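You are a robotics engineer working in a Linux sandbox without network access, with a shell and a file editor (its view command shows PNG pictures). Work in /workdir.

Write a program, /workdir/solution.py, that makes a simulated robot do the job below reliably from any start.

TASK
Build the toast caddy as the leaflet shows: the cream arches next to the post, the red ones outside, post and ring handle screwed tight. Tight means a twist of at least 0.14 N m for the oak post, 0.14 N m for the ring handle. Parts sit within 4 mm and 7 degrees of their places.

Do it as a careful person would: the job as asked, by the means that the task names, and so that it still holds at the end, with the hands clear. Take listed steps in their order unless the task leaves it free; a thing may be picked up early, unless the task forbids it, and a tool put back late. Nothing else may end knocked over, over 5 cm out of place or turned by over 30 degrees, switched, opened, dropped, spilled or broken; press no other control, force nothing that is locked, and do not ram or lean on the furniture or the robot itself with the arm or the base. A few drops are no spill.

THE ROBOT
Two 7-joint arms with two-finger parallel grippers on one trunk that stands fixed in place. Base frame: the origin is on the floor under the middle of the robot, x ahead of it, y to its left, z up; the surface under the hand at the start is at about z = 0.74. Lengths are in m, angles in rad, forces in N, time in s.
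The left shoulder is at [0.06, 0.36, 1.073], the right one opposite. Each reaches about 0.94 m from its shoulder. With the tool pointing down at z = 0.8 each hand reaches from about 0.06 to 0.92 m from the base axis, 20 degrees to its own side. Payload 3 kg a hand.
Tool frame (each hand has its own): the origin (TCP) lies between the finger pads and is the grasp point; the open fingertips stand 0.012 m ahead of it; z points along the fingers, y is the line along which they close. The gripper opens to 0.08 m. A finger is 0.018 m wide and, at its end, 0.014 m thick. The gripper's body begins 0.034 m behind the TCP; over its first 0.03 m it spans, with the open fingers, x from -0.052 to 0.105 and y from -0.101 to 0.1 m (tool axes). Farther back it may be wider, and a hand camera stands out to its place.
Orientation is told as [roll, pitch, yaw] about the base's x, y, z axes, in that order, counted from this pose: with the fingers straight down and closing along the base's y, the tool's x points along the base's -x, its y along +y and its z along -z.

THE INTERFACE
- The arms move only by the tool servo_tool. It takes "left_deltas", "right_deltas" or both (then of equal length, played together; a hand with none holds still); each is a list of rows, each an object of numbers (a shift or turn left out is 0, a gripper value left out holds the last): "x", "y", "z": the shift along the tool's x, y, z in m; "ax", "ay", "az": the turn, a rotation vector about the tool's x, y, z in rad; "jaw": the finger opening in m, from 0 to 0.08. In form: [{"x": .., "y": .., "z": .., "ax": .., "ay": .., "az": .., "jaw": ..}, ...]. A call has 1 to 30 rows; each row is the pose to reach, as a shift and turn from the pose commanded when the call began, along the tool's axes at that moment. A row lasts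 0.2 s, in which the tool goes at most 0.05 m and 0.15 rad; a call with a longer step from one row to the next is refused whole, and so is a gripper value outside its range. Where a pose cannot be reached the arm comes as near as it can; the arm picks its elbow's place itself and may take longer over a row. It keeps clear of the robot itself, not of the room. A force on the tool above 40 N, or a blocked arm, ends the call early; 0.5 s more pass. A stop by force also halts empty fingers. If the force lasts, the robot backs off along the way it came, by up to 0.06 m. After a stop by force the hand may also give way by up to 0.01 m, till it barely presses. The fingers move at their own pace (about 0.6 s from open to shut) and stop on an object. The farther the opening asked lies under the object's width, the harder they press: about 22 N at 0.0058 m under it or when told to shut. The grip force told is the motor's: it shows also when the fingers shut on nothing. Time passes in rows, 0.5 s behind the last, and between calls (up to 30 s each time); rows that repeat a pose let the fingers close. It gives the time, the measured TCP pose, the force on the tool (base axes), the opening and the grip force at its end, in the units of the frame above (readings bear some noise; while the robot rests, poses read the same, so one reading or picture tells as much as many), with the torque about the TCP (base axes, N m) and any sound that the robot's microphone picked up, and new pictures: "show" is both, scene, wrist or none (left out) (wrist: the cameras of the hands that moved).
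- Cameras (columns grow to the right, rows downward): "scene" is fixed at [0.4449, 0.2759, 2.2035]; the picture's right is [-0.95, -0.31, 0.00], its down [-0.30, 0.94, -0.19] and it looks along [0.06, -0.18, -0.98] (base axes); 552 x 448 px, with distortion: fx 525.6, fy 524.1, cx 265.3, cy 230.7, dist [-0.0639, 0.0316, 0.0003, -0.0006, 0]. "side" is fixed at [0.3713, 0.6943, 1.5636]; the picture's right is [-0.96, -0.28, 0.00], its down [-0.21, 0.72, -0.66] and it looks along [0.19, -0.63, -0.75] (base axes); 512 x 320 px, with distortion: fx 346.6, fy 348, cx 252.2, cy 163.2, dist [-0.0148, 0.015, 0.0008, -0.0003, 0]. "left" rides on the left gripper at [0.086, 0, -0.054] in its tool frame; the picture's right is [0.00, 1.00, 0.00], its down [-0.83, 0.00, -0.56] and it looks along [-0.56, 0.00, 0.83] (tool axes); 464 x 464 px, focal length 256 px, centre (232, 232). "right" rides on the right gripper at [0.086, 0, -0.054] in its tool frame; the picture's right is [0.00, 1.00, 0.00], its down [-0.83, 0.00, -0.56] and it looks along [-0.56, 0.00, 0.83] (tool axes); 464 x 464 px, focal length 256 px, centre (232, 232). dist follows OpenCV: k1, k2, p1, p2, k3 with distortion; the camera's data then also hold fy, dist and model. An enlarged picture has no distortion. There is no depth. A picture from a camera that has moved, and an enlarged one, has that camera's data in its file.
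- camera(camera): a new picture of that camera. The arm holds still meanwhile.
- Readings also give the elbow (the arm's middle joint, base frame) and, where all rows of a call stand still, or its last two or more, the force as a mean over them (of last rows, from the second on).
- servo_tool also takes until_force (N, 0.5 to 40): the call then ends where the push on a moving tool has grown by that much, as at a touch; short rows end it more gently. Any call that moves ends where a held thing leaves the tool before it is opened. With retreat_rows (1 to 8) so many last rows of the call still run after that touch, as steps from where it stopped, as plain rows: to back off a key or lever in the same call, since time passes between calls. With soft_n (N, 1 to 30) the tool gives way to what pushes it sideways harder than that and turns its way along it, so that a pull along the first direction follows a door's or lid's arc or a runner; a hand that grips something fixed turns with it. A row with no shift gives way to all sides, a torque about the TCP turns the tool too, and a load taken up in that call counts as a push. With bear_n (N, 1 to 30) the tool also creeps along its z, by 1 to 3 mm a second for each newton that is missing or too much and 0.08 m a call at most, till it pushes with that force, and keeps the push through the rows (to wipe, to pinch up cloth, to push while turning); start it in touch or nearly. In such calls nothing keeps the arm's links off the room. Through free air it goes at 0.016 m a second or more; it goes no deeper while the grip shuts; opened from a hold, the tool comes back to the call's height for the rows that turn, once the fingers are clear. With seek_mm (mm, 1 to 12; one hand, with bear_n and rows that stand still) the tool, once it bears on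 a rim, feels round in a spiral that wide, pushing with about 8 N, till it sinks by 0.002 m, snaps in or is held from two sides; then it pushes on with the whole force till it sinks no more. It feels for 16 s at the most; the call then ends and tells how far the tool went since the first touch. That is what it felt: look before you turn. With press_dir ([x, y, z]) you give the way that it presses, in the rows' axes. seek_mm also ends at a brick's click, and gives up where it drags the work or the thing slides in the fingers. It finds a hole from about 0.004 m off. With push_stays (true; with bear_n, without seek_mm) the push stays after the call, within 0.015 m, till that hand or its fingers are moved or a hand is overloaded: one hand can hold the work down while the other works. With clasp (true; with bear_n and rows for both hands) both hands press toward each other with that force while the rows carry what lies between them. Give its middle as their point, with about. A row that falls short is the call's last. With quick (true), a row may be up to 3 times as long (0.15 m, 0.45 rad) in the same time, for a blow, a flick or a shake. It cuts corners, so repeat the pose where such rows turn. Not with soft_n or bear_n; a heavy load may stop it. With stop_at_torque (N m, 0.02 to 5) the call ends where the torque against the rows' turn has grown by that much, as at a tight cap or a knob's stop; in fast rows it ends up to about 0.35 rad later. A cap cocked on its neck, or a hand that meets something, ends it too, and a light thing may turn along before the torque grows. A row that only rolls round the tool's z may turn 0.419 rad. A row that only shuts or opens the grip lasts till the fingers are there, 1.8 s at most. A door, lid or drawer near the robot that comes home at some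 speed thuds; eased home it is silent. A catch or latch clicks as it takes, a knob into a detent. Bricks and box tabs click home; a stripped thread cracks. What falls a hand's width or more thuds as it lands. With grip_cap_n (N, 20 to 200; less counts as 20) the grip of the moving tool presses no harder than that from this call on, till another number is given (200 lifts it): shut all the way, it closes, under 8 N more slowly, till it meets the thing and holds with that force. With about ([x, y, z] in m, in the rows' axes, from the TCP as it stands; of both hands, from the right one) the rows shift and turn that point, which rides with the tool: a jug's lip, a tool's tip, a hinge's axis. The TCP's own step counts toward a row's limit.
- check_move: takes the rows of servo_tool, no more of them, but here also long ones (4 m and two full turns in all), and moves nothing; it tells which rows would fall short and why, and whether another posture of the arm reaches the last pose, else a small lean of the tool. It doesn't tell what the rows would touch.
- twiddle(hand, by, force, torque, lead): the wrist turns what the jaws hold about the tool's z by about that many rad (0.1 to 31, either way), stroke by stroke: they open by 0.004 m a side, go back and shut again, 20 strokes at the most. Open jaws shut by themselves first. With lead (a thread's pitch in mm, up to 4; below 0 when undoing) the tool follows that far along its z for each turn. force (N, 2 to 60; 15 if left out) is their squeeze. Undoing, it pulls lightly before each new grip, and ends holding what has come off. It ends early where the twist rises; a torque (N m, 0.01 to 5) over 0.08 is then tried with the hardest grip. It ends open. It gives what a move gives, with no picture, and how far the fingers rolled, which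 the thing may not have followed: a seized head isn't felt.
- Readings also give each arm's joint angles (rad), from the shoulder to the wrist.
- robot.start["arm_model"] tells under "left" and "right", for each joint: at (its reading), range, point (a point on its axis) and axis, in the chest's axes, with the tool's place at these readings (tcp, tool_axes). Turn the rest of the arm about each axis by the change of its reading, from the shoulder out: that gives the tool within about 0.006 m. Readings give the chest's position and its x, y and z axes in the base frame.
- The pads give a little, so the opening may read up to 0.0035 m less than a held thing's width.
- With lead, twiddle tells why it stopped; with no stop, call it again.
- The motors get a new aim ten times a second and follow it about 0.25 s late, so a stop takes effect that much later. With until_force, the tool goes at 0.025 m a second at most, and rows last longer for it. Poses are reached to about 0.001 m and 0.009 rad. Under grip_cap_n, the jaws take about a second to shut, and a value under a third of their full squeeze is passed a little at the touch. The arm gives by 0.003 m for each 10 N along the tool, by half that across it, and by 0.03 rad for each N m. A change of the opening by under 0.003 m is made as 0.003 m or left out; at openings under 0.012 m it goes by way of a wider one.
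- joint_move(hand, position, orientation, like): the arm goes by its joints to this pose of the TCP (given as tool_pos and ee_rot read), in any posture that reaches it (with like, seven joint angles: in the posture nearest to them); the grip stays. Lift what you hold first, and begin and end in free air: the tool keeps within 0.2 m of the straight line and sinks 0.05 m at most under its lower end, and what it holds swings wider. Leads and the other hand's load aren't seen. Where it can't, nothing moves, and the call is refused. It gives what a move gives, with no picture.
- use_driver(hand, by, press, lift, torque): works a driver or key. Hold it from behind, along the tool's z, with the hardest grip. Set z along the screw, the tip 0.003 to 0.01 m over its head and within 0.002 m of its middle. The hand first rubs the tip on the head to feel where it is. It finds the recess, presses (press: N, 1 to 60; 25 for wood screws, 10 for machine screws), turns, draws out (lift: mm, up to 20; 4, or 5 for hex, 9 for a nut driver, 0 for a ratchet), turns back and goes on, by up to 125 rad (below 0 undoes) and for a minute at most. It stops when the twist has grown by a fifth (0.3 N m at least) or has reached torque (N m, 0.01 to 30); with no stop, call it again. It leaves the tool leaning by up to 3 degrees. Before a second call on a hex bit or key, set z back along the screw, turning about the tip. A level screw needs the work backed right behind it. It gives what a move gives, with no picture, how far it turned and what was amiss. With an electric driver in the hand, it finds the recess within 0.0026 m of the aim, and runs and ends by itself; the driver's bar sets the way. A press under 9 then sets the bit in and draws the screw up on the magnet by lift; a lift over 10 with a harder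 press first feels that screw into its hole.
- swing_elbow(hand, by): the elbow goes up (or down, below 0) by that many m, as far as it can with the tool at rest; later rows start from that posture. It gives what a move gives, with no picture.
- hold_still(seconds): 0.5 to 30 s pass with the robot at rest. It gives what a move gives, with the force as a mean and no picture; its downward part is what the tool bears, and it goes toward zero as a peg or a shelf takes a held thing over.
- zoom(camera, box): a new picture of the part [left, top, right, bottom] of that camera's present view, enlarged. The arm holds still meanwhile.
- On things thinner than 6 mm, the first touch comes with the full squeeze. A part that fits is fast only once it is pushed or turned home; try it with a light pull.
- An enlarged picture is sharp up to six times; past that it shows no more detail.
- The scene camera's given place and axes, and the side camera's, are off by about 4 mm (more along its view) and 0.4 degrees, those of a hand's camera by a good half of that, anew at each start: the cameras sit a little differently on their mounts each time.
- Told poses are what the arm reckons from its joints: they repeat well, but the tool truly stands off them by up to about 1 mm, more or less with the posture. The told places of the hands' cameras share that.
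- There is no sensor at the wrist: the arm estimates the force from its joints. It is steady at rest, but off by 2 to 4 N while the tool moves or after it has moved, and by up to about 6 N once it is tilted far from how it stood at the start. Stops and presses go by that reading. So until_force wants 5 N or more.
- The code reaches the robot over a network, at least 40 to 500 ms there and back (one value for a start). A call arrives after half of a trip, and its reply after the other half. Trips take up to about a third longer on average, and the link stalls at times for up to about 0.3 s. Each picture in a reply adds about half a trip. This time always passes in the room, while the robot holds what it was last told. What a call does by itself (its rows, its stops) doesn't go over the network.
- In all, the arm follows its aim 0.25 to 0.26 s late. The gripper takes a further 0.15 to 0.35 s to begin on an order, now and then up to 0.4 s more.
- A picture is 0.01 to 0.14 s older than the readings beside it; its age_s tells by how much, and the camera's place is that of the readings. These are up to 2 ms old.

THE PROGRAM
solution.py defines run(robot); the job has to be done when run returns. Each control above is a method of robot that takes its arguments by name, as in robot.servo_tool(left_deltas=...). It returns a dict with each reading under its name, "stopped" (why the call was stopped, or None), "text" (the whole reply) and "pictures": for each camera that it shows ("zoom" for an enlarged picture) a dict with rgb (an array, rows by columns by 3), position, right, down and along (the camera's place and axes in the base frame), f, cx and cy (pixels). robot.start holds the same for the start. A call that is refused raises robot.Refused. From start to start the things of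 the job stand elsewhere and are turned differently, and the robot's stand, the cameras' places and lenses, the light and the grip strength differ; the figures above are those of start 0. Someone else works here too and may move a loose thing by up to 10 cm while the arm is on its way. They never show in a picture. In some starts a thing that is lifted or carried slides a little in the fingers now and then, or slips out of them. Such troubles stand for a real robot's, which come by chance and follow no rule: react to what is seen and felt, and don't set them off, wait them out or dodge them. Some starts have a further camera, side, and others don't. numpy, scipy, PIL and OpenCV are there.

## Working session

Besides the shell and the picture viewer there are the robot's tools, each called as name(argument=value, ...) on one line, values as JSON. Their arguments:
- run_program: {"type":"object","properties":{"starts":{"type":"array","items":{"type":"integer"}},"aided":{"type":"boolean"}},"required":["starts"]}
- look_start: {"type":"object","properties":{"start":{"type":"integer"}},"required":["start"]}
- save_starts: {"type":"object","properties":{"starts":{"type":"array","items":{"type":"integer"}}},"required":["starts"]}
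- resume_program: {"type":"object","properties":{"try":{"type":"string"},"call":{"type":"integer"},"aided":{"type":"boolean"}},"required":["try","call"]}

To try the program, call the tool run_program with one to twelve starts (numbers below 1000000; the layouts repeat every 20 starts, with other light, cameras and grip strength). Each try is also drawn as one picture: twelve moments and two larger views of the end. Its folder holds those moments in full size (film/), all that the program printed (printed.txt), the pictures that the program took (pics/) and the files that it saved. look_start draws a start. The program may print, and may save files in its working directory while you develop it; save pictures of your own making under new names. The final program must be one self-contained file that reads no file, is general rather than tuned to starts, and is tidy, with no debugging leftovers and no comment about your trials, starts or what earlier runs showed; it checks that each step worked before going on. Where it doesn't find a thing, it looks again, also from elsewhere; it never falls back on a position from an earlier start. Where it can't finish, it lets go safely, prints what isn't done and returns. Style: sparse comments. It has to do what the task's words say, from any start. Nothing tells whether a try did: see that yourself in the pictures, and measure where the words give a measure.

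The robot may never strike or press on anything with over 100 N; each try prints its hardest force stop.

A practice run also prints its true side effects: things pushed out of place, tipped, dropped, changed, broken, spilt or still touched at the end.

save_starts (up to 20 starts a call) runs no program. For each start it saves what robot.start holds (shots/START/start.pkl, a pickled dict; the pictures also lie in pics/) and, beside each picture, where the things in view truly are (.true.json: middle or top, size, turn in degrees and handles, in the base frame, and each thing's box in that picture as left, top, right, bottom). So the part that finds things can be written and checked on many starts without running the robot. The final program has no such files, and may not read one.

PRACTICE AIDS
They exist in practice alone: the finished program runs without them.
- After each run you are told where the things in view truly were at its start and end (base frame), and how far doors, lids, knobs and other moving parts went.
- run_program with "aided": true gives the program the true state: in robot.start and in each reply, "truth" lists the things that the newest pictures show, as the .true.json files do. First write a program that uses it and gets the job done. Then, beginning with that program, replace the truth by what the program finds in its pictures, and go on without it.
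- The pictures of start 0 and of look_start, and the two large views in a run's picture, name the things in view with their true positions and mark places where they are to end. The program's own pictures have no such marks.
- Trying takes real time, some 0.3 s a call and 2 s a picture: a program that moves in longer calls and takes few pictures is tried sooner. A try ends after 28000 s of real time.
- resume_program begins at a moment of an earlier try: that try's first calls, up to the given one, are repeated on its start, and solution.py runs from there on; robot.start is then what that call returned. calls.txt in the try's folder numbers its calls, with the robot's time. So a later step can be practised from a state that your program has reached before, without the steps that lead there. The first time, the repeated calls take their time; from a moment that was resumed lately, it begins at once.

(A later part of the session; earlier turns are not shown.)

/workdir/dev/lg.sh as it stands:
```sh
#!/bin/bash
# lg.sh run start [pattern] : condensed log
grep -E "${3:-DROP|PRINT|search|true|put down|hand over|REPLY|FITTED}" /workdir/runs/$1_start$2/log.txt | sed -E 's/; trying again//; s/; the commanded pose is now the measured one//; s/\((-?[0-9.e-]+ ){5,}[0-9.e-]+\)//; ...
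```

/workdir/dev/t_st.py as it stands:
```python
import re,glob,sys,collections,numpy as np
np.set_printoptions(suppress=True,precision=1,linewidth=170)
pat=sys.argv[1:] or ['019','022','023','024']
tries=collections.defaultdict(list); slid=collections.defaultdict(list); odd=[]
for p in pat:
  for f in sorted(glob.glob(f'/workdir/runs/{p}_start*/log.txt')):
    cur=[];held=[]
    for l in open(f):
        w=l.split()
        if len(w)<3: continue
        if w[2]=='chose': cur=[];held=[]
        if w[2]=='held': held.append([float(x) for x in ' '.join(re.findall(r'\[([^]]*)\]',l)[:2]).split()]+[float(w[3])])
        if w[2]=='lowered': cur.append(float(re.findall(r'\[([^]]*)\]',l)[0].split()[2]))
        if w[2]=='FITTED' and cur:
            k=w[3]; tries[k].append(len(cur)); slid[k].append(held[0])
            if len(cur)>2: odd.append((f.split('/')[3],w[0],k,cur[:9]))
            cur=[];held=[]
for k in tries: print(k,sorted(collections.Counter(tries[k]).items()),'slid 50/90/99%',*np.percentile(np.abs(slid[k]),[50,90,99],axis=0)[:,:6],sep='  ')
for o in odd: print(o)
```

run_program(starts=[60,61,62,63,64,65,66,67,68,69,70,71])

```text
start 60: the program ran to its end; ended at 1082 s after 562 calls; force stops 0; side effects: none; picture: runs/025_start60/film.png
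truly, at the start (base frame, m): toast caddy base middle [0.606, -0.022, 0.755], turned 12.0 degrees; tall arch middle [0.537, 0.334, 0.795], turned -90.0 degrees; tall arch middle [0.537, 0.264, 0.795], turned -90.0 degrees; low arch middle [0.537, 0.369, 0.785], turned -90.0 degrees; low arch middle [0.537, 0.299, 0.785], turned -90.0 degrees; tall arch middle [0.517, -0.287, 0.795], turned -88.0 degrees; tall arch middle [0.519, -0.322, 0.795], turned -88.0 degrees; low arch middle [0.516, -0.252, 0.785], turned -88.0 degrees; low arch middle [0.52, -0.356, 0.785], turned -88.0 degrees; crumb tray middle [0.683, 0.173, 0.747], turned -29.0 degrees; butter pot middle [0.716, 0.438, 0.768], turned -101.0 degrees; crumb tray middle [0.635, -0.213, 0.755], turned 123.0 degrees; jam pot middle [0.71, -0.362, 0.768], turned -88.0 degrees; oak post middle [0.647, 0.412, 0.81], turned -90.0 degrees; ring handle middle [0.664, -0.438, 0.752], turned 178.0 degrees; teal drying board middle [0.612, 0.337, 0.753], turned -90.0 degrees
truly, at the end (base frame, m): toast caddy base middle [0.585, -0.025, 0.755], turned 12.0 degrees; tall arch middle [0.646, -0.012, 0.8], turned 12.0 degrees; tall arch middle [0.549, -0.033, 0.8], turned 12.0 degrees; low arch middle [0.482, -0.046, 0.789], turned 12.0 degrees; low arch middle [0.689, -0.004, 0.789], turned 12.0 degrees; tall arch middle [0.625, -0.016, 0.8], turned -168.0 degrees; tall arch middle [0.527, -0.037, 0.8], turned -168.0 degrees; low arch middle [0.668, -0.008, 0.789], turned -168.0 degrees; low arch middle [0.503, -0.041, 0.789], turned -168.0 degrees; crumb tray middle [0.657, -0.01, 0.759], turned -168.0 degrees; butter pot middle [0.735, 0.006, 0.772], turned 116.0 degrees; crumb tray middle [0.513, -0.039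, 0.759], turned 12.0 degrees; jam pot middle [0.436, -0.055, 0.772], turned -78.0 degrees; oak post middle [0.585, -0.025, 0.82], turned 95.0 degrees; ring handle middle [0.585, -0.025, 0.903], turned -169.0 degrees; teal drying board middle [0.594, -0.322, 0.753], turned -88.0 degrees
The toast caddy is built.

start 61: the program ran to its end; ended at 984 s after 535 calls; force stops 0; side effects: none; picture: runs/025_start61/film.png
truly, at the start (base frame, m): toast caddy base middle [0.552, -0.029, 0.755], turned 107.0 degrees; tall arch middle [0.47, 0.302, 0.795], turned -92.0 degrees; tall arch middle [0.467, 0.232, 0.795], turned -92.0 degrees; low arch middle [0.471, 0.337, 0.785], turned -92.0 degrees; low arch middle [0.468, 0.267, 0.785], turned -92.0 degrees; tall arch middle [0.47, -0.337, 0.795], turned -90.0 degrees; tall arch middle [0.47, -0.372, 0.795], turned -90.0 degrees; low arch middle [0.47, -0.302, 0.785], turned -90.0 degrees; low arch middle [0.47, -0.407, 0.785], turned -90.0 degrees; crumb tray middle [0.664, 0.302, 0.755], turned -20.0 degrees; butter pot middle [0.401, 0.388, 0.768], turned -171.0 degrees; crumb tray middle [0.634, -0.332, 0.755], turned -111.0 degrees; jam pot middle [0.66, -0.42, 0.768], turned -90.0 degrees; oak post middle [0.583, 0.375, 0.81], turned -92.0 degrees; ring handle middle [0.639, -0.491, 0.754], turned -33.0 degrees; teal drying board middle [0.545, 0.302, 0.753], turned -92.0 degrees
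truly, at the end (base frame, m): toast caddy base middle [0.555, -0.029, 0.755], turned 106.0 degrees; tall arch middle [0.567, -0.068, 0.8], turned -74.0 degrees; tall arch middle [0.573, -0.089, 0.8], turned -74.0 degrees; low arch middle [0.586, -0.131, 0.789], turned -74.0 degrees; low arch middle [0.579, -0.11, 0.789], turned -74.0 degrees; tall arch middle [0.539, 0.028, 0.8], turned 106.0 degrees; tall arch middle [0.545, 0.007, 0.8], turned 106.0 degrees; low arch middle [0.526, 0.072, 0.789], turned 106.0 degrees; low arch middle [0.533, 0.05, 0.789], turned 106.0 degrees; crumb tray middle [0.535, 0.04, 0.759], turned -74.0 degrees; butter pot middle [0.512, 0.117, 0.772], turned -65.0 degrees; crumb tray middle [0.576, -0.099, 0.759], turned 106.0 degrees; jam pot middle [0.598, -0.176, 0.772], turned 53.0 degrees; oak post middle [0.555, -0.029, 0.82], turned 28.0 degrees; ring handle middle [0.555, -0.029, 0.903], turned 107.0 degrees; teal drying board middle [0.545, -0.375, 0.753], turned -90.0 degrees
The toast caddy is built.

start 62: the program ran to its end; ended at 1150 s after 664 calls; force stops 0; side effects: none; picture: runs/025_start62/film.png
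truly, at the start (base frame, m): toast caddy base middle [0.644, 0.06, 0.755], turned -103.0 degrees; tall arch middle [0.525, 0.386, 0.795], turned -85.0 degrees; tall arch middle [0.532, 0.316, 0.795], turned -85.0 degrees; low arch middle [0.522, 0.421, 0.785], turned -85.0 degrees; low arch middle [0.528, 0.351, 0.785], turned -85.0 degrees; tall arch middle [0.52, -0.237, 0.795], turned -90.0 degrees; tall arch middle [0.52, -0.272, 0.795], turned -90.0 degrees; low arch middle [0.52, -0.202, 0.785], turned -90.0 degrees; low arch middle [0.52, -0.307, 0.785], turned -90.0 degrees; crumb tray middle [0.659, 0.357, 0.755], turned -85.0 degrees; butter pot middle [0.756, 0.353, 0.768], turned 19.0 degrees; crumb tray middle [0.658, -0.214, 0.755], turned -151.0 degrees; jam pot middle [0.71, -0.32, 0.768], turned -90.0 degrees; oak post middle [0.627, 0.474, 0.81], turned -85.0 degrees; ring handle middle [0.61, -0.358, 0.757], turned -111.0 degrees; teal drying board middle [0.599, 0.396, 0.753], turned -85.0 degrees
truly, at the end (base frame, m): toast caddy base middle [0.647, 0.061, 0.755], turned -104.0 degrees; tall arch middle [0.657, 0.1, 0.799], turned 76.0 degrees; tall arch middle [0.662, 0.121, 0.799], turned 77.0 degrees; low arch middle [0.672, 0.164, 0.789], turned 77.0 degrees; low arch middle [0.667, 0.143, 0.789], turned 77.0 degrees; tall arch middle [0.639, 0.025, 0.8], turned -104.0 degrees; tall arch middle [0.633, 0.004, 0.8], turned -104.0 degrees; low arch middle [0.622, -0.041, 0.789], turned -104.0 degrees; low arch middle [0.627, -0.018, 0.789], turned -104.0 degrees; crumb tray middle [0.63, -0.011, 0.759], turned 76.0 degrees; butter pot middle [0.682, 0.21, 0.772], turned -110.0 degrees; crumb tray middle [0.664, 0.133, 0.759], turned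 -103.0 degrees; jam pot middle [0.612, -0.087, 0.772], turned -85.0 degrees; oak post middle [0.647, 0.061, 0.82], turned 27.0 degrees; ring handle middle [0.647, 0.061, 0.903], turned 77.0 degrees; teal drying board middle [0.599, 0.396, 0.753], turned -85.0 degrees
The toast caddy is built.

start 63: the program ran to its end; ended at 1153 s after 553 calls; force stops 0; side effects: none; picture: runs/025_start63/film.png
truly, at the start (base frame, m): toast caddy base middle [0.55, 0.057, 0.755], turned 82.0 degrees; tall arch middle [0.366, 0.376, 0.795], turned -91.0 degrees; tall arch middle [0.365, 0.306, 0.795], turned -91.0 degrees; low arch middle [0.367, 0.411, 0.785], turned -91.0 degrees; low arch middle [0.365, 0.341, 0.785], turned -91.0 degrees; tall arch middle [0.37, -0.237, 0.795], turned -90.0 degrees; tall arch middle [0.37, -0.272, 0.795], turned -90.0 degrees; low arch middle [0.37, -0.202, 0.785], turned -90.0 degrees; low arch middle [0.37, -0.307, 0.785], turned -90.0 degrees; crumb tray middle [0.478, 0.336, 0.755], turned -123.0 degrees; butter pot middle [0.578, 0.466, 0.768], turned 31.0 degrees; crumb tray middle [0.522, -0.242, 0.755], turned -16.0 degrees; jam pot middle [0.56, -0.32, 0.768], turned -90.0 degrees; oak post middle [0.478, 0.452, 0.81], turned -91.0 degrees; ring handle middle [0.452, -0.428, 0.749], turned 146.0 degrees; toast caddy leaflet middle [0.781, 0.034, 0.873], turned -87.0 degrees
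truly, at the end (base frame, m): toast caddy base middle [0.548, 0.059, 0.755], turned 81.0 degrees; tall arch middle [0.558, 0.121, 0.8], turned 81.0 degrees; tall arch middle [0.554, 0.099, 0.799], turned 81.0 degrees; low arch middle [0.561, 0.142, 0.789], turned 81.0 degrees; low arch middle [0.564, 0.164, 0.789], turned -99.0 degrees; tall arch middle [0.542, 0.022, 0.8], turned -99.0 degrees; tall arch middle [0.538, 0.0, 0.8], turned -99.0 degrees; low arch middle [0.535, -0.024, 0.789], turned -99.0 degrees; low arch middle [0.531, -0.046, 0.789], turned -99.0 degrees; crumb tray middle [0.56, 0.13, 0.759], turned 81.0 degrees; butter pot middle [0.571, 0.21, 0.772], turned 58.0 degrees; crumb tray middle [0.537, -0.013, 0.759], turned -99.0 degrees; jam pot middle [0.524, -0.092, 0.772], turned -135.0 degrees; oak post middle [0.548, 0.059, 0.82], turned -140.0 degrees; ring handle middle [0.548, 0.059, 0.903], turned -99.0 degrees; teal drying board middle [0.441, 0.377, 0.753], turned -91.0 degrees
The toast caddy is built.

start 64: the program ran to its end; ended at 1189 s after 567 calls; force stops 0; side effects: none; picture: runs/025_start64/film.png
truly, at the start (base frame, m): toast caddy base middle [0.61, 0.005, 0.755], turned 140.0 degrees; tall arch middle [0.524, 0.323, 0.795], turned -86.0 degrees; tall arch middle [0.529, 0.253, 0.795], turned -86.0 degrees; low arch middle [0.521, 0.358, 0.785], turned -86.0 degrees; low arch middle [0.526, 0.288, 0.785], turned -86.0 degrees; tall arch middle [0.52, -0.287, 0.795], turned -90.0 degrees; tall arch middle [0.52, -0.322, 0.795], turned -90.0 degrees; low arch middle [0.52, -0.252, 0.785], turned -90.0 degrees; low arch middle [0.52, -0.357, 0.785], turned -90.0 degrees; crumb tray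 middle [0.671, 0.337, 0.755], turned 138.0 degrees; butter pot middle [0.556, 0.412, 0.768], turned -97.0 degrees; crumb tray middle [0.685, -0.283, 0.755], turned -56.0 degrees; jam pot middle [0.71, -0.37, 0.768], turned -90.0 degrees; oak post middle [0.627, 0.409, 0.81], turned -86.0 degrees; ring handle middle [0.565, -0.504, 0.749], turned -95.0 degrees; teal drying board middle [0.595, -0.325, 0.753], turned -90.0 degrees
truly, at the end (base frame, m): toast caddy base middle [0.606, 0.005, 0.755], turned 138.0 degrees; tall arch middle [0.649, -0.035, 0.8], turned -42.0 degrees; tall arch middle [0.633, -0.021, 0.8], turned -42.0 degrees; low arch middle [0.684, -0.067, 0.789], turned -42.0 degrees; low arch middle [0.667, -0.051, 0.789], turned -42.0 degrees; tall arch middle [0.562, 0.045, 0.8], turned 138.0 degrees; tall arch middle [0.578, 0.03, 0.8], turned 138.0 degrees; low arch middle [0.527, 0.076, 0.789], turned 138.0 degrees; low arch middle [0.543, 0.061, 0.789], turned 138.0 degrees; crumb tray middle [0.552, 0.053, 0.759], turned 137.0 degrees; butter pot middle [0.492, 0.108, 0.772], turned -133.0 degrees; crumb tray middle [0.66, -0.044, 0.759], turned -43.0 degrees; jam pot middle [0.719, -0.098, 0.772], turned 36.0 degrees; oak post middle [0.606, 0.005, 0.82], turned 18.0 degrees; ring handle middle [0.606, 0.005, 0.903], turned -42.0 degrees; teal drying board middle [0.598, 0.332, 0.753], turned -86.0 degrees
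The toast caddy is built.

start 65: the program ran to its end; ended at 1094 s after 550 calls; force stops 0; side effects: none; picture: runs/025_start65/film.png
truly, at the start (base frame, m): toast caddy base middle [0.63, 0.05, 0.755], turned -90.0 degrees; tall arch middle [0.52, 0.372, 0.795], turned -90.0 degrees; tall arch middle [0.52, 0.302, 0.795], turned -90.0 degrees; low arch middle [0.52, 0.407, 0.785], turned -90.0 degrees; low arch middle [0.52, 0.337, 0.785], turned -90.0 degrees; tall arch middle [0.52, -0.237, 0.795], turned -90.0 degrees; tall arch middle [0.52, -0.272, 0.795], turned -90.0 degrees; low arch middle [0.52, -0.202, 0.785], turned -90.0 degrees; low arch middle [0.52, -0.307, 0.785], turned -90.0 degrees; crumb tray middle [0.685, 0.298, 0.755], turned 117.0 degrees; butter pot middle [0.484, 0.494, 0.765], turned -40.0 degrees; crumb tray middle [0.676, -0.198, 0.755], turned -150.0 degrees; jam pot middle [0.71, -0.32, 0.768], turned -90.0 degrees; oak post middle [0.63, 0.45, 0.81], turned -90.0 degrees; ring handle middle [0.544, -0.357, 0.757], turned -107.0 degrees; teal drying board middle [0.595, -0.275, 0.753], turned -90.0 degrees
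truly, at the end (base frame, m): toast caddy base middle [0.635, 0.047, 0.755], turned -92.0 degrees; tall arch middle [0.635, 0.085, 0.8], turned 88.0 degrees; tall arch middle [0.632, -0.018, 0.8], turned 88.0 degrees; low arch middle [0.639, 0.153, 0.789], turned 88.0 degrees; low arch middle [0.638, 0.129, 0.789], turned 88.0 degrees; tall arch middle [0.637, 0.106, 0.8], turned 88.0 degrees; tall arch middle [0.634, 0.007, 0.8], turned -92.0 degrees; low arch middle [0.631, -0.061, 0.789], turned -92.0 degrees; low arch middle [0.631, -0.039, 0.789], turned -92.0 degrees; crumb tray middle [0.636, 0.12, 0.759], turned 88.0 degrees; butter pot middle [0.64, 0.199, 0.772], turned 17.0 degrees; crumb tray middle [0.632, -0.025, 0.759], turned 88.0 degrees; jam pot middle [0.629, -0.105, 0.772], turned -26.0 degrees; oak post middle [0.635, 0.047, 0.82], turned 37.0 degrees; ring handle middle [0.635, 0.047, 0.903], turned -92.0 degrees; teal drying board middle [0.595, 0.375, 0.753], turned -90.0 degrees
The toast caddy is built.

start 66: the program ran to its end; ended at 1023 s after 559 calls; force stops 0; side effects: none; picture: runs/025_start66/film.png
truly, at the start (base frame, m): toast caddy base middle [0.562, 0.045, 0.755], turned 5.0 degrees; tall arch middle [0.475, 0.376, 0.795], turned -96.0 degrees; tall arch middle [0.468, 0.306, 0.795], turned -96.0 degrees; low arch middle [0.479, 0.41, 0.785], turned -96.0 degrees; low arch middle [0.471, 0.341, 0.785], turned -96.0 degrees; tall arch middle [0.47, -0.237, 0.795], turned -90.0 degrees; tall arch middle [0.47, -0.272, 0.795], turned -90.0 degrees; low arch middle [0.47, -0.202, 0.785], turned -90.0 degrees; low arch middle [0.47, -0.307, 0.785], turned -90.0 degrees; crumb tray middle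 [0.591, 0.29, 0.755], turned 98.0 degrees; butter pot middle [0.687, 0.359, 0.768], turned -146.0 degrees; crumb tray middle [0.6, -0.23, 0.755], turned -90.0 degrees; jam pot middle [0.495, -0.141, 0.76], turned -15.0 degrees; oak post middle [0.593, 0.441, 0.81], turned -96.0 degrees; ring handle middle [0.55, -0.365, 0.76], turned 116.0 degrees; teal drying board middle [0.55, 0.37, 0.753], turned -96.0 degrees
truly, at the end (base frame, m): toast caddy base middle [0.563, 0.043, 0.755], turned -25.0 degrees; tall arch middle [0.617, 0.018, 0.8], turned -25.0 degrees; tall arch middle [0.6, 0.026, 0.8], turned -25.0 degrees; low arch middle [0.64, 0.007, 0.789], turned -25.0 degrees; low arch middle [0.659, -0.002, 0.789], turned -25.0 degrees; tall arch middle [0.51, 0.069, 0.8], turned 155.0 degrees; tall arch middle [0.527, 0.06, 0.8], turned 155.0 degrees; low arch middle [0.468, 0.089, 0.789], turned 155.0 degrees; low arch middle [0.489, 0.078, 0.789], turned 155.0 degrees; crumb tray middle [0.629, 0.012, 0.759], turned 155.0 degrees; butter pot middle [0.702, -0.022, 0.772], turned 154.0 degrees; crumb tray middle [0.498, 0.074, 0.759], turned 155.0 degrees; jam pot middle [0.425, 0.109, 0.772], turned -178.0 degrees; oak post middle [0.563, 0.043, 0.82], turned -30.0 degrees; ring handle middle [0.563, 0.043, 0.903], turned -24.0 degrees; teal drying board middle [0.55, 0.37, 0.753], turned -96.0 degrees
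The toast caddy is built.

start 67: the program ran to its end; ended at 1093 s after 614 calls; force stops 0; side effects: none; picture: runs/025_start67/film.png
truly, at the start (base frame, m): toast caddy base middle [0.569, 0.09, 0.755], turned -88.0 degrees; tall arch middle [0.42, 0.422, 0.795], turned -90.0 degrees; tall arch middle [0.42, 0.352, 0.795], turned -90.0 degrees; low arch middle [0.42, 0.457, 0.785], turned -90.0 degrees; low arch middle [0.42, 0.387, 0.785], turned -90.0 degrees; tall arch middle [0.423, -0.184, 0.795], turned -91.0 degrees; tall arch middle [0.422, -0.219, 0.795], turned -91.0 degrees; low arch middle [0.423, -0.149, 0.785], turned -91.0 degrees; low arch middle [0.422, -0.254, 0.785], turned -91.0 degrees; crumb tray middle [0.571, 0.333, 0.755], turned 6.0 degrees; butter pot middle [0.603, 0.515, 0.768], turned -119.0 degrees; crumb tray middle [0.534, -0.219, 0.755], turned -75.0 degrees; jam pot middle [0.612, -0.27, 0.768], turned -91.0 degrees; oak post middle [0.53, 0.5, 0.81], turned -90.0 degrees; ring handle middle [0.532, -0.323, 0.757], turned 165.0 degrees; teal drying board middle [0.497, -0.223, 0.753], turned -91.0 degrees
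truly, at the end (base frame, m): toast caddy base middle [0.569, 0.095, 0.755], turned -89.0 degrees; tall arch middle [0.569, 0.134, 0.8], turned -89.0 degrees; tall arch middle [0.57, 0.055, 0.8], turned -89.0 degrees; low arch middle [0.568, 0.179, 0.789], turned -89.0 degrees; low arch middle [0.568, 0.201, 0.789], turned -89.0 degrees; tall arch middle [0.571, 0.035, 0.8], turned 91.0 degrees; tall arch middle [0.569, 0.157, 0.8], turned 91.0 degrees; low arch middle [0.571, 0.01, 0.789], turned -89.0 degrees; low arch middle [0.571, -0.011, 0.789], turned 91.0 degrees; crumb tray middle [0.571, 0.021, 0.759], turned -89.0 degrees; butter pot middle [0.567, 0.248, 0.772], turned -139.0 degrees; crumb tray middle [0.568, 0.168, 0.759], turned -89.0 degrees; jam pot middle [0.571, -0.058, 0.772], turned -99.0 degrees; oak post middle [0.569, 0.095, 0.82], turned -4.0 degrees; ring handle middle [0.569, 0.095, 0.903], turned -88.0 degrees; teal drying board middle [0.495, 0.425, 0.753], turned -90.0 degrees
The toast caddy is built.

start 68: the program ran to its end; ended at 995 s after 564 calls; force stops 0; side effects: none; picture: runs/025_start68/film.png
truly, at the start (base frame, m): toast caddy base middle [0.48, -0.1, 0.755], turned -90.0 degrees; tall arch middle [0.365, 0.21, 0.795], turned -85.0 degrees; tall arch middle [0.372, 0.14, 0.795], turned -85.0 degrees; low arch middle [0.362, 0.244, 0.785], turned -85.0 degrees; low arch middle [0.368, 0.175, 0.785], turned -85.0 degrees; tall arch middle [0.364, -0.376, 0.795], turned -89.0 degrees; tall arch middle [0.365, -0.411, 0.795], turned -89.0 degrees; low arch middle [0.363, -0.341, 0.785], turned -89.0 degrees; low arch middle [0.365, -0.446, 0.785], turned -89.0 degrees; crumb tray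 middle [0.567, 0.21, 0.755], turned 166.0 degrees; butter pot middle [0.59, 0.134, 0.768], turned 7.0 degrees; crumb tray middle [0.536, -0.348, 0.755], turned 0.0 degrees; jam pot middle [0.555, -0.456, 0.768], turned -89.0 degrees; oak post middle [0.468, 0.297, 0.81], turned -85.0 degrees; ring handle middle [0.341, -0.529, 0.752], turned 173.0 degrees; teal drying board middle [0.44, 0.219, 0.753], turned -85.0 degrees
truly, at the end (base frame, m): toast caddy base middle [0.482, -0.098, 0.755], turned -92.0 degrees; tall arch middle [0.481, -0.138, 0.8], turned 88.0 degrees; tall arch middle [0.483, -0.057, 0.8], turned 88.0 degrees; low arch middle [0.479, -0.204, 0.789], turned 89.0 degrees; low arch middle [0.485, 0.008, 0.789], turned -92.0 degrees; tall arch middle [0.481, -0.157, 0.8], turned -92.0 degrees; tall arch middle [0.484, -0.035, 0.8], turned -92.0 degrees; low arch middle [0.48, -0.182, 0.789], turned -92.0 degrees; low arch middle [0.485, -0.013, 0.789], turned -92.0 degrees; crumb tray middle [0.484, -0.025, 0.759], turned 89.0 degrees; butter pot middle [0.487, 0.055, 0.772], turned 44.0 degrees; crumb tray middle [0.48, -0.17, 0.759], turned -92.0 degrees; jam pot middle [0.478, -0.25, 0.772], turned -91.0 degrees; oak post middle [0.482, -0.098, 0.82], turned 95.0 degrees; ring handle middle [0.482, -0.098, 0.903], turned -93.0 degrees; teal drying board middle [0.44, -0.413, 0.753], turned -89.0 degrees
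The toast caddy is built.

start 69: the program ran to its end; ended at 1238 s after 559 calls; force stops 0; side effects: none; picture: runs/025_start69/film.png
truly, at the start (base frame, m): toast caddy base middle [0.674, -0.042, 0.755], turned -89.0 degrees; tall arch middle [0.574, 0.288, 0.795], turned -95.0 degrees; tall arch middle [0.568, 0.218, 0.795], turned -95.0 degrees; low arch middle [0.577, 0.323, 0.785], turned -95.0 degrees; low arch middle [0.571, 0.253, 0.785], turned -95.0 degrees; tall arch middle [0.566, -0.322, 0.795], turned -89.0 degrees; tall arch middle [0.567, -0.357, 0.795], turned -89.0 degrees; low arch middle [0.566, -0.287, 0.785], turned -89.0 degrees; low arch middle [0.567, -0.392, 0.785], turned -89.0 degrees; crumb tray middle [0.751, 0.207, 0.755], turned 85.0 degrees; butter pot middle [0.816, 0.332, 0.767], turned -65.0 degrees; crumb tray middle [0.75, -0.308, 0.755], turned 153.0 degrees; jam pot middle [0.757, -0.403, 0.768], turned -89.0 degrees; oak post middle [0.691, 0.355, 0.81], turned -95.0 degrees; ring handle middle [0.683, -0.444, 0.757], turned -146.0 degrees; teal drying board middle [0.642, -0.359, 0.753], turned -89.0 degrees
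truly, at the end (base frame, m): toast caddy base middle [0.678, -0.043, 0.755], turned -89.0 degrees; tall arch middle [0.68, -0.106, 0.8], turned 91.0 degrees; tall arch middle [0.678, 0.016, 0.8], turned -89.0 degrees; low arch middle [0.681, -0.149, 0.789], turned 91.0 degrees; low arch middle [0.676, 0.063, 0.789], turned 91.0 degrees; tall arch middle [0.678, -0.003, 0.8], turned 91.0 degrees; tall arch middle [0.679, -0.084, 0.8], turned 91.0 degrees; low arch middle [0.677, 0.039, 0.789], turned 91.0 degrees; low arch middle [0.68, -0.127, 0.789], turned 91.0 degrees; crumb tray middle [0.677, 0.029, 0.761], turned -89.0 degrees; butter pot middle [0.675, 0.109, 0.772], turned -160.0 degrees; crumb tray middle [0.681, -0.116, 0.759], turned -89.0 degrees; jam pot middle [0.681, -0.196, 0.772], turned 39.0 degrees; oak post middle [0.678, -0.043, 0.82], turned 52.0 degrees; ring handle middle [0.678, -0.043, 0.903], turned 91.0 degrees; teal drying board middle [0.642, -0.358, 0.753], turned -89.0 degrees
The toast caddy is built.

start 70: the program ran to its end; ended at 1092 s after 567 calls; force stops 0; side effects: none; picture: runs/025_start70/film.png
truly, at the start (base frame, m): toast caddy base middle [0.671, 0.103, 0.755], turned 133.0 degrees; tall arch middle [0.57, 0.422, 0.795], turned -90.0 degrees; tall arch middle [0.57, 0.352, 0.795], turned -90.0 degrees; low arch middle [0.57, 0.457, 0.785], turned -90.0 degrees; low arch middle [0.57, 0.387, 0.785], turned -90.0 degrees; tall arch middle [0.572, -0.18, 0.795], turned -92.0 degrees; tall arch middle [0.57, -0.215, 0.795], turned -92.0 degrees; low arch middle [0.573, -0.145, 0.785], turned -92.0 degrees; low arch middle [0.569, -0.25, 0.785], turned -92.0 degrees; crumb tray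 middle [0.771, 0.399, 0.755], turned -169.0 degrees; butter pot middle [0.77, 0.544, 0.765], turned 126.0 degrees; crumb tray middle [0.734, -0.174, 0.755], turned 36.0 degrees; jam pot middle [0.758, -0.271, 0.768], turned -92.0 degrees; oak post middle [0.68, 0.5, 0.81], turned -90.0 degrees; ring handle middle [0.582, -0.307, 0.757], turned -99.0 degrees; teal drying board middle [0.645, -0.221, 0.753], turned -92.0 degrees
truly, at the end (base frame, m): toast caddy base middle [0.646, 0.132, 0.755], turned 130.0 degrees; tall arch middle [0.684, 0.086, 0.8], turned -50.0 degrees; tall arch middle [0.67, 0.103, 0.8], turned -50.0 degrees; low arch middle [0.594, 0.195, 0.789], turned -50.0 degrees; low arch middle [0.714, 0.051, 0.789], turned -50.0 degrees; tall arch middle [0.609, 0.178, 0.8], turned 130.0 degrees; tall arch middle [0.623, 0.161, 0.8], turned 130.0 degrees; low arch middle [0.699, 0.069, 0.789], turned 130.0 degrees; low arch middle [0.579, 0.214, 0.789], turned 130.0 degrees; crumb tray middle [0.693, 0.075, 0.759], turned -50.0 degrees; butter pot middle [0.549, 0.25, 0.772], turned -22.0 degrees; crumb tray middle [0.6, 0.189, 0.759], turned -51.0 degrees; jam pot middle [0.743, 0.015, 0.772], turned 66.0 degrees; oak post middle [0.646, 0.132, 0.82], turned 47.0 degrees; ring handle middle [0.646, 0.132, 0.903], turned -52.0 degrees; teal drying board middle [0.645, 0.425, 0.753], turned -90.0 degrees
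The toast caddy is built.

start 71: the program ran to its end; ended at 1415 s after 747 calls; force stops 0; side effects: none; picture: runs/025_start71/film.png
truly, at the start (base frame, m): toast caddy base middle [0.658, -0.054, 0.755], turned 179.0 degrees; tall arch middle [0.579, 0.287, 0.795], turned -90.0 degrees; tall arch middle [0.579, 0.217, 0.795], turned -90.0 degrees; low arch middle [0.578, 0.322, 0.785], turned -90.0 degrees; low arch middle [0.579, 0.252, 0.785], turned -90.0 degrees; tall arch middle [0.575, -0.305, 0.795], turned -100.0 degrees; tall arch middle [0.568, -0.34, 0.795], turned -100.0 degrees; low arch middle [0.581, -0.271, 0.785], turned -100.0 degrees; low arch middle [0.562, -0.374, 0.785], turned -100.0 degrees; crumb tray middle [0.732, 0.26, 0.755], turned 158.0 degrees; butter pot middle [0.564, 0.374, 0.768], turned -98.0 degrees; crumb tray middle [0.694, -0.245, 0.753], turned -120.0 degrees; jam pot middle [0.748, -0.386, 0.768], turned -114.0 degrees; oak post middle [0.688, 0.366, 0.81], turned -90.0 degrees; ring handle middle [0.646, -0.477, 0.754], turned 15.0 degrees; teal drying board middle [0.641, -0.356, 0.753], turned -100.0 degrees
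truly, at the end (base frame, m): toast caddy base middle [0.661, -0.055, 0.755], turned 133.0 degrees; tall arch middle [0.688, -0.084, 0.8], turned -47.0 degrees; tall arch middle [0.634, -0.026, 0.8], turned -47.0 degrees; low arch middle [0.588, 0.022, 0.789], turned -47.0 degrees; low arch middle [0.603, 0.006, 0.789], turned -47.0 degrees; tall arch middle [0.62, -0.012, 0.8], turned 133.0 degrees; tall arch middle [0.702, -0.098, 0.8], turned 133.0 degrees; low arch middle [0.719, -0.116, 0.789], turned 133.0 degrees; low arch middle [0.734, -0.132, 0.789], turned 133.0 degrees; crumb tray middle [0.611, -0.002, 0.759], turned -47.0 degrees; butter pot middle [0.557, 0.056, 0.772], turned -97.0 degrees; crumb tray middle [0.711, -0.108, 0.759], turned -47.0 degrees; jam pot middle [0.766, -0.166, 0.772], turned 58.0 degrees; oak post middle [0.661, -0.055, 0.82], turned 149.0 degrees; ring handle middle [0.661, -0.055, 0.903], turned 134.0 degrees; teal drying board middle [0.641, -0.356, 0.753], turned -101.0 degrees
The toast caddy is built.
```

```bash
cd /workdir/dev && for s in 66 71; do echo == $s; grep -nE "stroke|tight|base|PRINT|REPLY|FITTED oak" ../runs/025_start$s/log.txt | sed -n '1,/FITTED oak/p' | cut -d: -f2- | cut -c1-330; done; for s in 60 61 62 63 64 65 67 68 69 70 71; do echo "== $s"; ./lg.sh 025 $s 'PRINT|REPLY|other first|nudge' | grep -v "is built" | cut -c1-150; done; python t_st.py 025
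```

```text
== 66
14 t76   base [-0.19 -0.14 -0.36] -0.021 0.96
20 t107 stroke 4.2 0.025 1.3 [0.70 0.80 -0.50] [0.3 -0.5 2.0] [1 -3 495]
21 t128 stroke 8.9 0.024 0.98 [0.7 1.0 1.8] [-0.1 -0.7 2.0] [-5 1 136]
22 t148 stroke 13.2 0.024 1.4 [1.4 -0.2 0.5] [0.1 0.2 1.2] [4 -7 524]
23 t165 stroke 17.2 0.025 1.3 [1.4 -0.1 0.2] [-0.17 0.09 0.73] [-2 1 463]
24 t165   base [0.3 1.5 0.0] -0.93 0.036
25 t165 find base 0.94
26 t183   base [0.07 -0.16 0.08] 0.0074 0.91
27 t186   base [-0.01 0.02 0.10] -0.0022 0.89
28 t189   base [0.01 0.03 0.08] -0.017 0.9
29 t192   base [0.09 -0.12 0.20] -0.14 0.88
30 t192 tight 19.6 3/5 4/7 -1/7 -4/8 6/7 -2/8 -9/8 0/4 -4/7 3/8 5/7 -9/7 2/7 4/8 -1/8 8/8 -1/7 20/7 21/5 8/6 30/6 26/7 26/7 21/6 0.024 0.16
31 t192   base [-0.01 -0.01 0.19] 0.0029 0.88
35 t196 FITTED oak post
== 71
14 t84 REPLY servo_tool stopped in row 3 (left hand): the held thing left the tool; the commanded pose is now the measured one
15 t89 PRINT the oak post slipped out of the fingers; trying again
16 t98   base [-0.57 -0.18 -0.17] -0.24 0.89
21 t124   base [1.1 -0.3 0.5] 0.24 0.79
23 t148   base [-0.46 0.05 -0.59] -0.15 0.8
29 t178   base [0.8 -1.4 0.1] 0.24 0.82
35 t195 PRINT the oak post is not where it was; trying again
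36 t202   base [-1.6 1.5 0.2] -0.31 0.88
41 t223   base [0.00 0.00 0.00] -8.3e-17 0
48 t248   base [1.1 -0.1 0.3] 0.2 0.98
54 t281 stroke 4.2 0.025 1.3 [-0.9 -3.4 0.7] [-0.4 -0.1 2.1] [-0 2 549]
55 t301 stroke 8.8 0.025 1.4 [0.80 -0.20 -0.60] [-0.4 -0.3 1.4] [1 -2 580]
56 t322 stroke 13.6 0.025 1.4 [-0.70 0.30 -0.20] [-0.22 -0.39 0.48] [5 3 577]
57 t338 stroke 17.2 0.024 1.3 [-0.20 -1.00 1.00] [-0.17 -0.10 0.78] [-2 -3 474]
58 t338   base [0.71 0.52 0.22] -0.6 0.069
59 t338 find base 0.85
60 t358   base [0.19 0.22 -0.08] -0.0058 0.86
61 t362   base [-0.04 -0.04 -0.14] -0.019 0.86
62 t365   base [0.01 0.07 -0.14] 0.0065 0.88
63 t369   base [0.06 -0.02 -0.14] 0.00078 0.88
64 t373   base [0.10 -0.10 -0.15] -0.0071 0.88
65 t376 tight 20.1 5/4 0/3 -4/7 3/6 4/6 7/6 5/6 1/4 9/4 5/7 10/6 5/5 4/5 11/3 10/6 7/7 10/6 6/6 0/6 5/5 0/5 15/6 16/4 13/10 13/9 25/8 30/8 42/9 52/7 0.024 0.025
66 t376   base [0.85 0.24 -0.16] -0.37 0.89
70 t380 FITTED oak post
== 60
71 t360   other first right 0.0099
== 61
== 62
57 t256 REPLY stopped in row 3 (left hand): the held thing left the tool
137 t523 REPLY stopped in row 3 (right hand): the held thing left the tool
241 t824   other first right 0.014
262 t890 PRINT the fingers did not close on the ring handle
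275 t942 PRINT the fingers did not close on the ring handle
== 63
== 64
38 t247 REPLY stopped in row 3 (right hand): the held thing left the tool
220 t897   other first right 0.023
== 65
58 t293 REPLY stopped in row 10 (left hand): the held thing left the tool
79 t382 REPLY right hand out of reach, approached as far as the arm can: row 1 (row 1: the arm is stretched; short by 0.013 m and 0.0 rad)
== 67
58 t315 PRINT the crumb tray is not where it was
252 t886 PRINT the fingers met something on the way to the ring handle
== 68
== 69
54 t308 REPLY stopped in row 3 (right hand): the held thing left the tool
== 70
0 t24 REPLY right hand out of reach, approached as far as the arm can: row 8 (row 8: the arm is stretched; short by 0.004 m and 0.035 rad)
51 t268 PRINT no crumb tray in sight that can be picked up
== 71
14 t84 REPLY stopped in row 3 (left hand): the held thing left the tool
35 t195 PRINT the oak post is not where it was
103 t478 REPLY stopped in row 6 (left hand): the held thing left the tool
289 t1105 PRINT the fingers met something on the way to the ring handle
302 t1143 PRINT the fingers met something on the way to the ring handle
315 t1180 PRINT the fingers met something on the way to the ring handle
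oak  [(1, 12)]  slid 50/90/99%  [1.5 1.1 1.4 3.5 6.6 0.3]  [ 2.4  2.   4.1  8.9 11.9  1. ]  [ 2.8  2.1  6.6 13.6 12.1  1.4]
crumb  [(1, 17), (2, 4), (4, 1), (6, 1)]  slid 50/90/99%  [ 1.3  0.5  0.8  9.1 10.3  4.5]  [ 3.   1.4  1.6 16.8 30.6  9.5]  [ 3.4  1.6  2.1 24.9 73.8 12.6]
cream  [(1, 46), (2, 1), (3, 1)]  slid 50/90/99%  [ 1.1  0.6  0.8  5.1 10.3  2.2]  [ 3.   2.   2.1 13.7 37.8  5.8]  [ 8.2  2.7  5.7 18.9 92.5 12.6]
red  [(1, 43), (2, 3), (3, 2)]  slid 50/90/99%  [ 1.4  0.6  1.3  7.8 21.5  2.4]  [ 2.9  1.6  2.1 15.  55.3  5.3]  [  6.4   1.8   3.4  19.1 106.7   9. ]
butter  [(1, 10), (2, 1), (3, 1)]  slid 50/90/99%  [1.  0.4 0.5 6.2 8.6 0.6]  [ 2.   1.   1.2 10.8 19.   1.4]  [ 3.2  1.1  2.4 21.7 55.5  2.2]
jam  [(1, 11), (3, 1)]  slid 50/90/99%  [ 1.1  0.6  1.   3.1 24.7  0.3]  [ 4.6  1.4  1.9  8.  42.8  1. ]  [ 4.9  2.   2.1 11.6 45.7  1. ]
ring  [(1, 11), (2, 1)]  slid 50/90/99%  [ 0.8  0.6  0.9  6.8 26.   5.5]  [ 1.4  1.6  1.7 27.6 80.1 11.8]  [ 1.9  3.6  3.2 39.6 89.2 17.3]
('025_start60', '229', 'jam', [6.4, 6.0, 1.7])
('025_start64', '129', 'cream', [18.9, 19.4, 2.2])
('025_start67', '231', 'butter', [6.0, 5.7, 4.7])
('025_start68', '82', 'crumb', [3.7, 3.1, 3.1, 2.1, 3.8, 1.4])
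('025_start68', '181', 'red', [16.3, 16.9, 0.6])
('025_start70', '190', 'red', [18.1, 18.0, 8.6])
('025_start71', '97', 'crumb', [2.0, 4.3, 4.3, 1.8])
```

```bash
cd /workdir/dev && sed -n '283,330p' ../runs/025_start71/log.txt | grep -v vantage | cut -c1-210; echo; sed -n '255,290p' ../runs/025_start62/log.txt | grep -v vantage| cut -c1-210; echo; sed -n '48,62p' ../runs/025_start70/log.txt | grep -v vantage| cut -c1-210;  grep stock ../runs/025_start70/log.txt | cut -c1-200
```

```text
282 t1078 check 0.54 [-0.30 -0.03 0.25] [14 -2 -396]
283 t1078 FITTED jam pot
284 t1085 chose right ring handle [646 -478 753] 2.1 0 0.025 [0.0 0.0 7.0] [-0.00 -0.00 -1.00]
286 t1090 see 0.85 [-2.3 1.9 -3.0] 2.1 #151
287 t1099 see 0.68 [2.9 -1.1 2.3] 2.9 #151 #152
288 t1103 met [-0.5 1.2 -7.7] [-1.5 -1.2 -0.8] [0.1 -1.2 -1.3] [0.08 0.21 -0.08] (0.004 0.028)
289 t1105 PRINT the fingers met something on the way to the ring handle; trying again
290 t1108   base [-0.79 0.53 -0.02] -0.67 0.53
295 t1126   base [1.2 -1.6 0.0] 0.84 0.57
296 t1126 search ring handle 0.63 [647 -477 752] [0.26 -0.88 -0.40] (0.63 0.61 0.59 0.6 0.62 0.58 0.4 0.15 0.15 0.16 0.41 0.34 0.17) #154 #155 #156 #157
297 t1126 chose right ring handle [647 -477 752] 2.1 0 0.025 [0.0 0.0 7.0] [0.00 0.00 -1.00]
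299 t1134 see 0.89 [-5.4 -0.1 -5.9] 2.6 #158
300 t1137 see 0.62 [3.6 0.8 5.0] 3.2 #158 #159
301 t1142 met [0.6 -0.2 -8.1] [-2.4 -4.6 -1.7] [0.3 -2.3 -1.1] [0.21 0.12 -0.06] (5.4e-06 0.03)
302 t1143 PRINT the fingers met something on the way to the ring handle; trying again
303 t1147   base [-0.9 1.1 0.5] -0.52 0.58
308 t1163   base [2.6 -0.7 0.4] -0.22 0.61
309 t1163 search ring handle 0.66 [647 -477 751] [0.27 -0.90 -0.34] (0.66 0.61 0.6 0.45 0.62 0.4 0.16 0.17 0.4 0.14 0.16 0.16 0.61) #161 #162 #163 #164
310 t1163 chose right ring handle [647 -477 751] 0.73 0 0.025 [0.0 0.0 7.0] [-0.0 0.0 -1.0]
312 t1171 see 0.83 [1.7 1.1 -1.7] 1.6 #165
313 t1175 see 0.66 [-2.0 -1.3 2.3] 2.3 #165 #166
314 t1179 met [-0.3 -0.1 -9.6] [1.9 1.7 -1.9] [0.1 0.3 2.9] [0.19 0.07 0.02] (0.0028 0.03)
315 t1180 PRINT the fingers met something on the way to the ring handle; trying again
316 t1184   base [-3.2 1.0 0.6] 0.24 0.61
321 t1202   base [0.00 0.00 0.00] 1.2e-15 0
322 t1202 search ring handle 0.71 [648 -479 752] [0.26 -0.88 -0.39] (0.71 0.63 0.5 0.65 0.64 0.6 0.19 0.14 0.13 0.1 0.33 0.15 0.35) #168 #169 #170 #171
323 t1202 chose right ring handle [648 -479 752] 1.0 0 0.025 [0.0 0.0 7.0] [0.0 0.0 -1.0]
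325 t1209 see 0.83 [-4.1 1.1 -1.8] 5.2 #172
326 t1216 see 0.61 [3.4 -2.0 2.7] 2.1 #172 #173
327 t1222 grip 0.024 0.78 None
328 t1230 hand over 0 [638 200 1030] [0.45 0.83 -0.33] [-0.32 -0.59 -0.74]

254 t867    anchor [-1.4 1.0 -0.0] 0.68 #128
255 t867 check 0.59 [0.52 0.26 0.63] [-3 6 -2750]
256 t867 FITTED jam pot
257 t872 chose right ring handle [612 -359 756] 2.0 0 0.025 [0.2 1.7 6.8] [0.00 0.00 -1.00]
259 t876 see 0.8 [-0.2 6.4 -6.2] 6.6 #129
260 t879 see 0.56 [-2.6 -5.7 7.7] 2.1 #129 #130
261 t888 grip 0.028 2.0 None
262 t890 PRINT the fingers did not close on the ring handle; trying again
263 t898   base [-0.89 0.65 -0.01] -0.047 0.62
268 t918   base [1.8 -0.6 -0.0] -0.43 0.56
269 t918 search ring handle 0.58 [610 -362 758] [-0.95 0.26 -0.18] (0.58 0.53 0.53 0.53 0.16 0.47 0.53 0.53 0.16 0.14 0.11 0.11 0.1) #132 #133 #134 #135
270 t918 chose right ring handle [610 -362 758] 2.0 0 0.025 [-0.2 2.8 5.7] [-0.24 0.07 -0.97]
272 t926 see 0.64 [-1.4 6.7 -6.6] 3.6 #136
273 t930 see 0.52 [2.4 -5.9 5.9] 2.2 #136 #137
274 t939 grip 0.029 0.6 None
275 t942 PRINT the fingers did not close on the ring handle; trying again
276 t947   base [-2.0 1.5 0.2] 0.48 0.64
281 t963   base [0.18 -0.50 -0.02] 0.16 0.6
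282 t963 search ring handle 0.63 [608 -364 759] [-0.94 0.26 -0.21] (0.63 0.57 0.57 0.58 0.58 0.16 0.12 0.17 0.37 0.17 0.12 0.11 0.12) #139 #140 #141 #142
283 t963 chose right ring handle [608 -364 759] 1.6 0 0.052 [0 7 39] [-0.00 -0.00 -1.00]
285 t970 see 0.65 [-2.6 6.7 -7.2] 2.2 #143
286 t973 see 0.65 [1.4 -6.3 5.8] 0.54 #143 #144
287 t979 grip 0.049 0.71 None
288 t984 hand over 0 [627 -150 1030] [0.00 0.91 -0.41] [0.00 -0.60 -0.80]

47 t268    anchor [-0.5 -1.5 -0.3] 0.47 #31
48 t268    anchor [0.66 0.58 -0.12] 0.96 #32
49 t268 check 0.99 [0.46 -0.00 0.45] [10.2 3.8 2.3]
50 t268 FITTED crumb tray
51 t268 PRINT no crumb tray in sight that can be picked up; trying again
52 t284   base [-0.4 1.1 0.6] 0.0071 0.91
57 t309   base [-0.6 -0.4 -1.3] 0.86 0.84
58 t309 search crumb tray 1.1 [734 -175 753] [-0.01 -0.01 1.00] (1.1 0.97 0.92 0.91 0.95 0.93 0.62 0.92 0.4 0.36 0.95 0.45 0.47) #34 #35 #36 #37
59 t309 chose right crumb tray [734 -175 753] 2.7 1 0.046 [15.0 0.0 17.0] [0.01 0.01 -1.00]
61 t315 see 1.0 [-0.31 -0.48 0.25] 0.78 #38
3 t50 stock cream arch (0.79 [569 350 794] 1.0) (0.77 [570 421 793] 1.0) (0.67 [570 -216 794] 1.0) (0.65 [571 -181 795] 1.0)
4 t50 stock red arch (0.81 [569 386 783] 1.0) (0.74 [573 -147 784] 1.0) (0.71 [568 -251 783] 1.0) (0.67 [568 457 782] 1.0)
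5 t50 stock jam pot (0.94 [757 -272 767] 1.0)
6 t50 stock butter pot (0.71 [769 542 764] 0.97)
7 t50 stock crumb tray (0.93 [770 397 752] 1.0) (0.9 [737 -172 746] 0.99)
8 t50 stock ring handle (0.72 [583 -308 753] -0.1)
9 t50 stock oak post (0.46 [680 500 809] 1.0)
```

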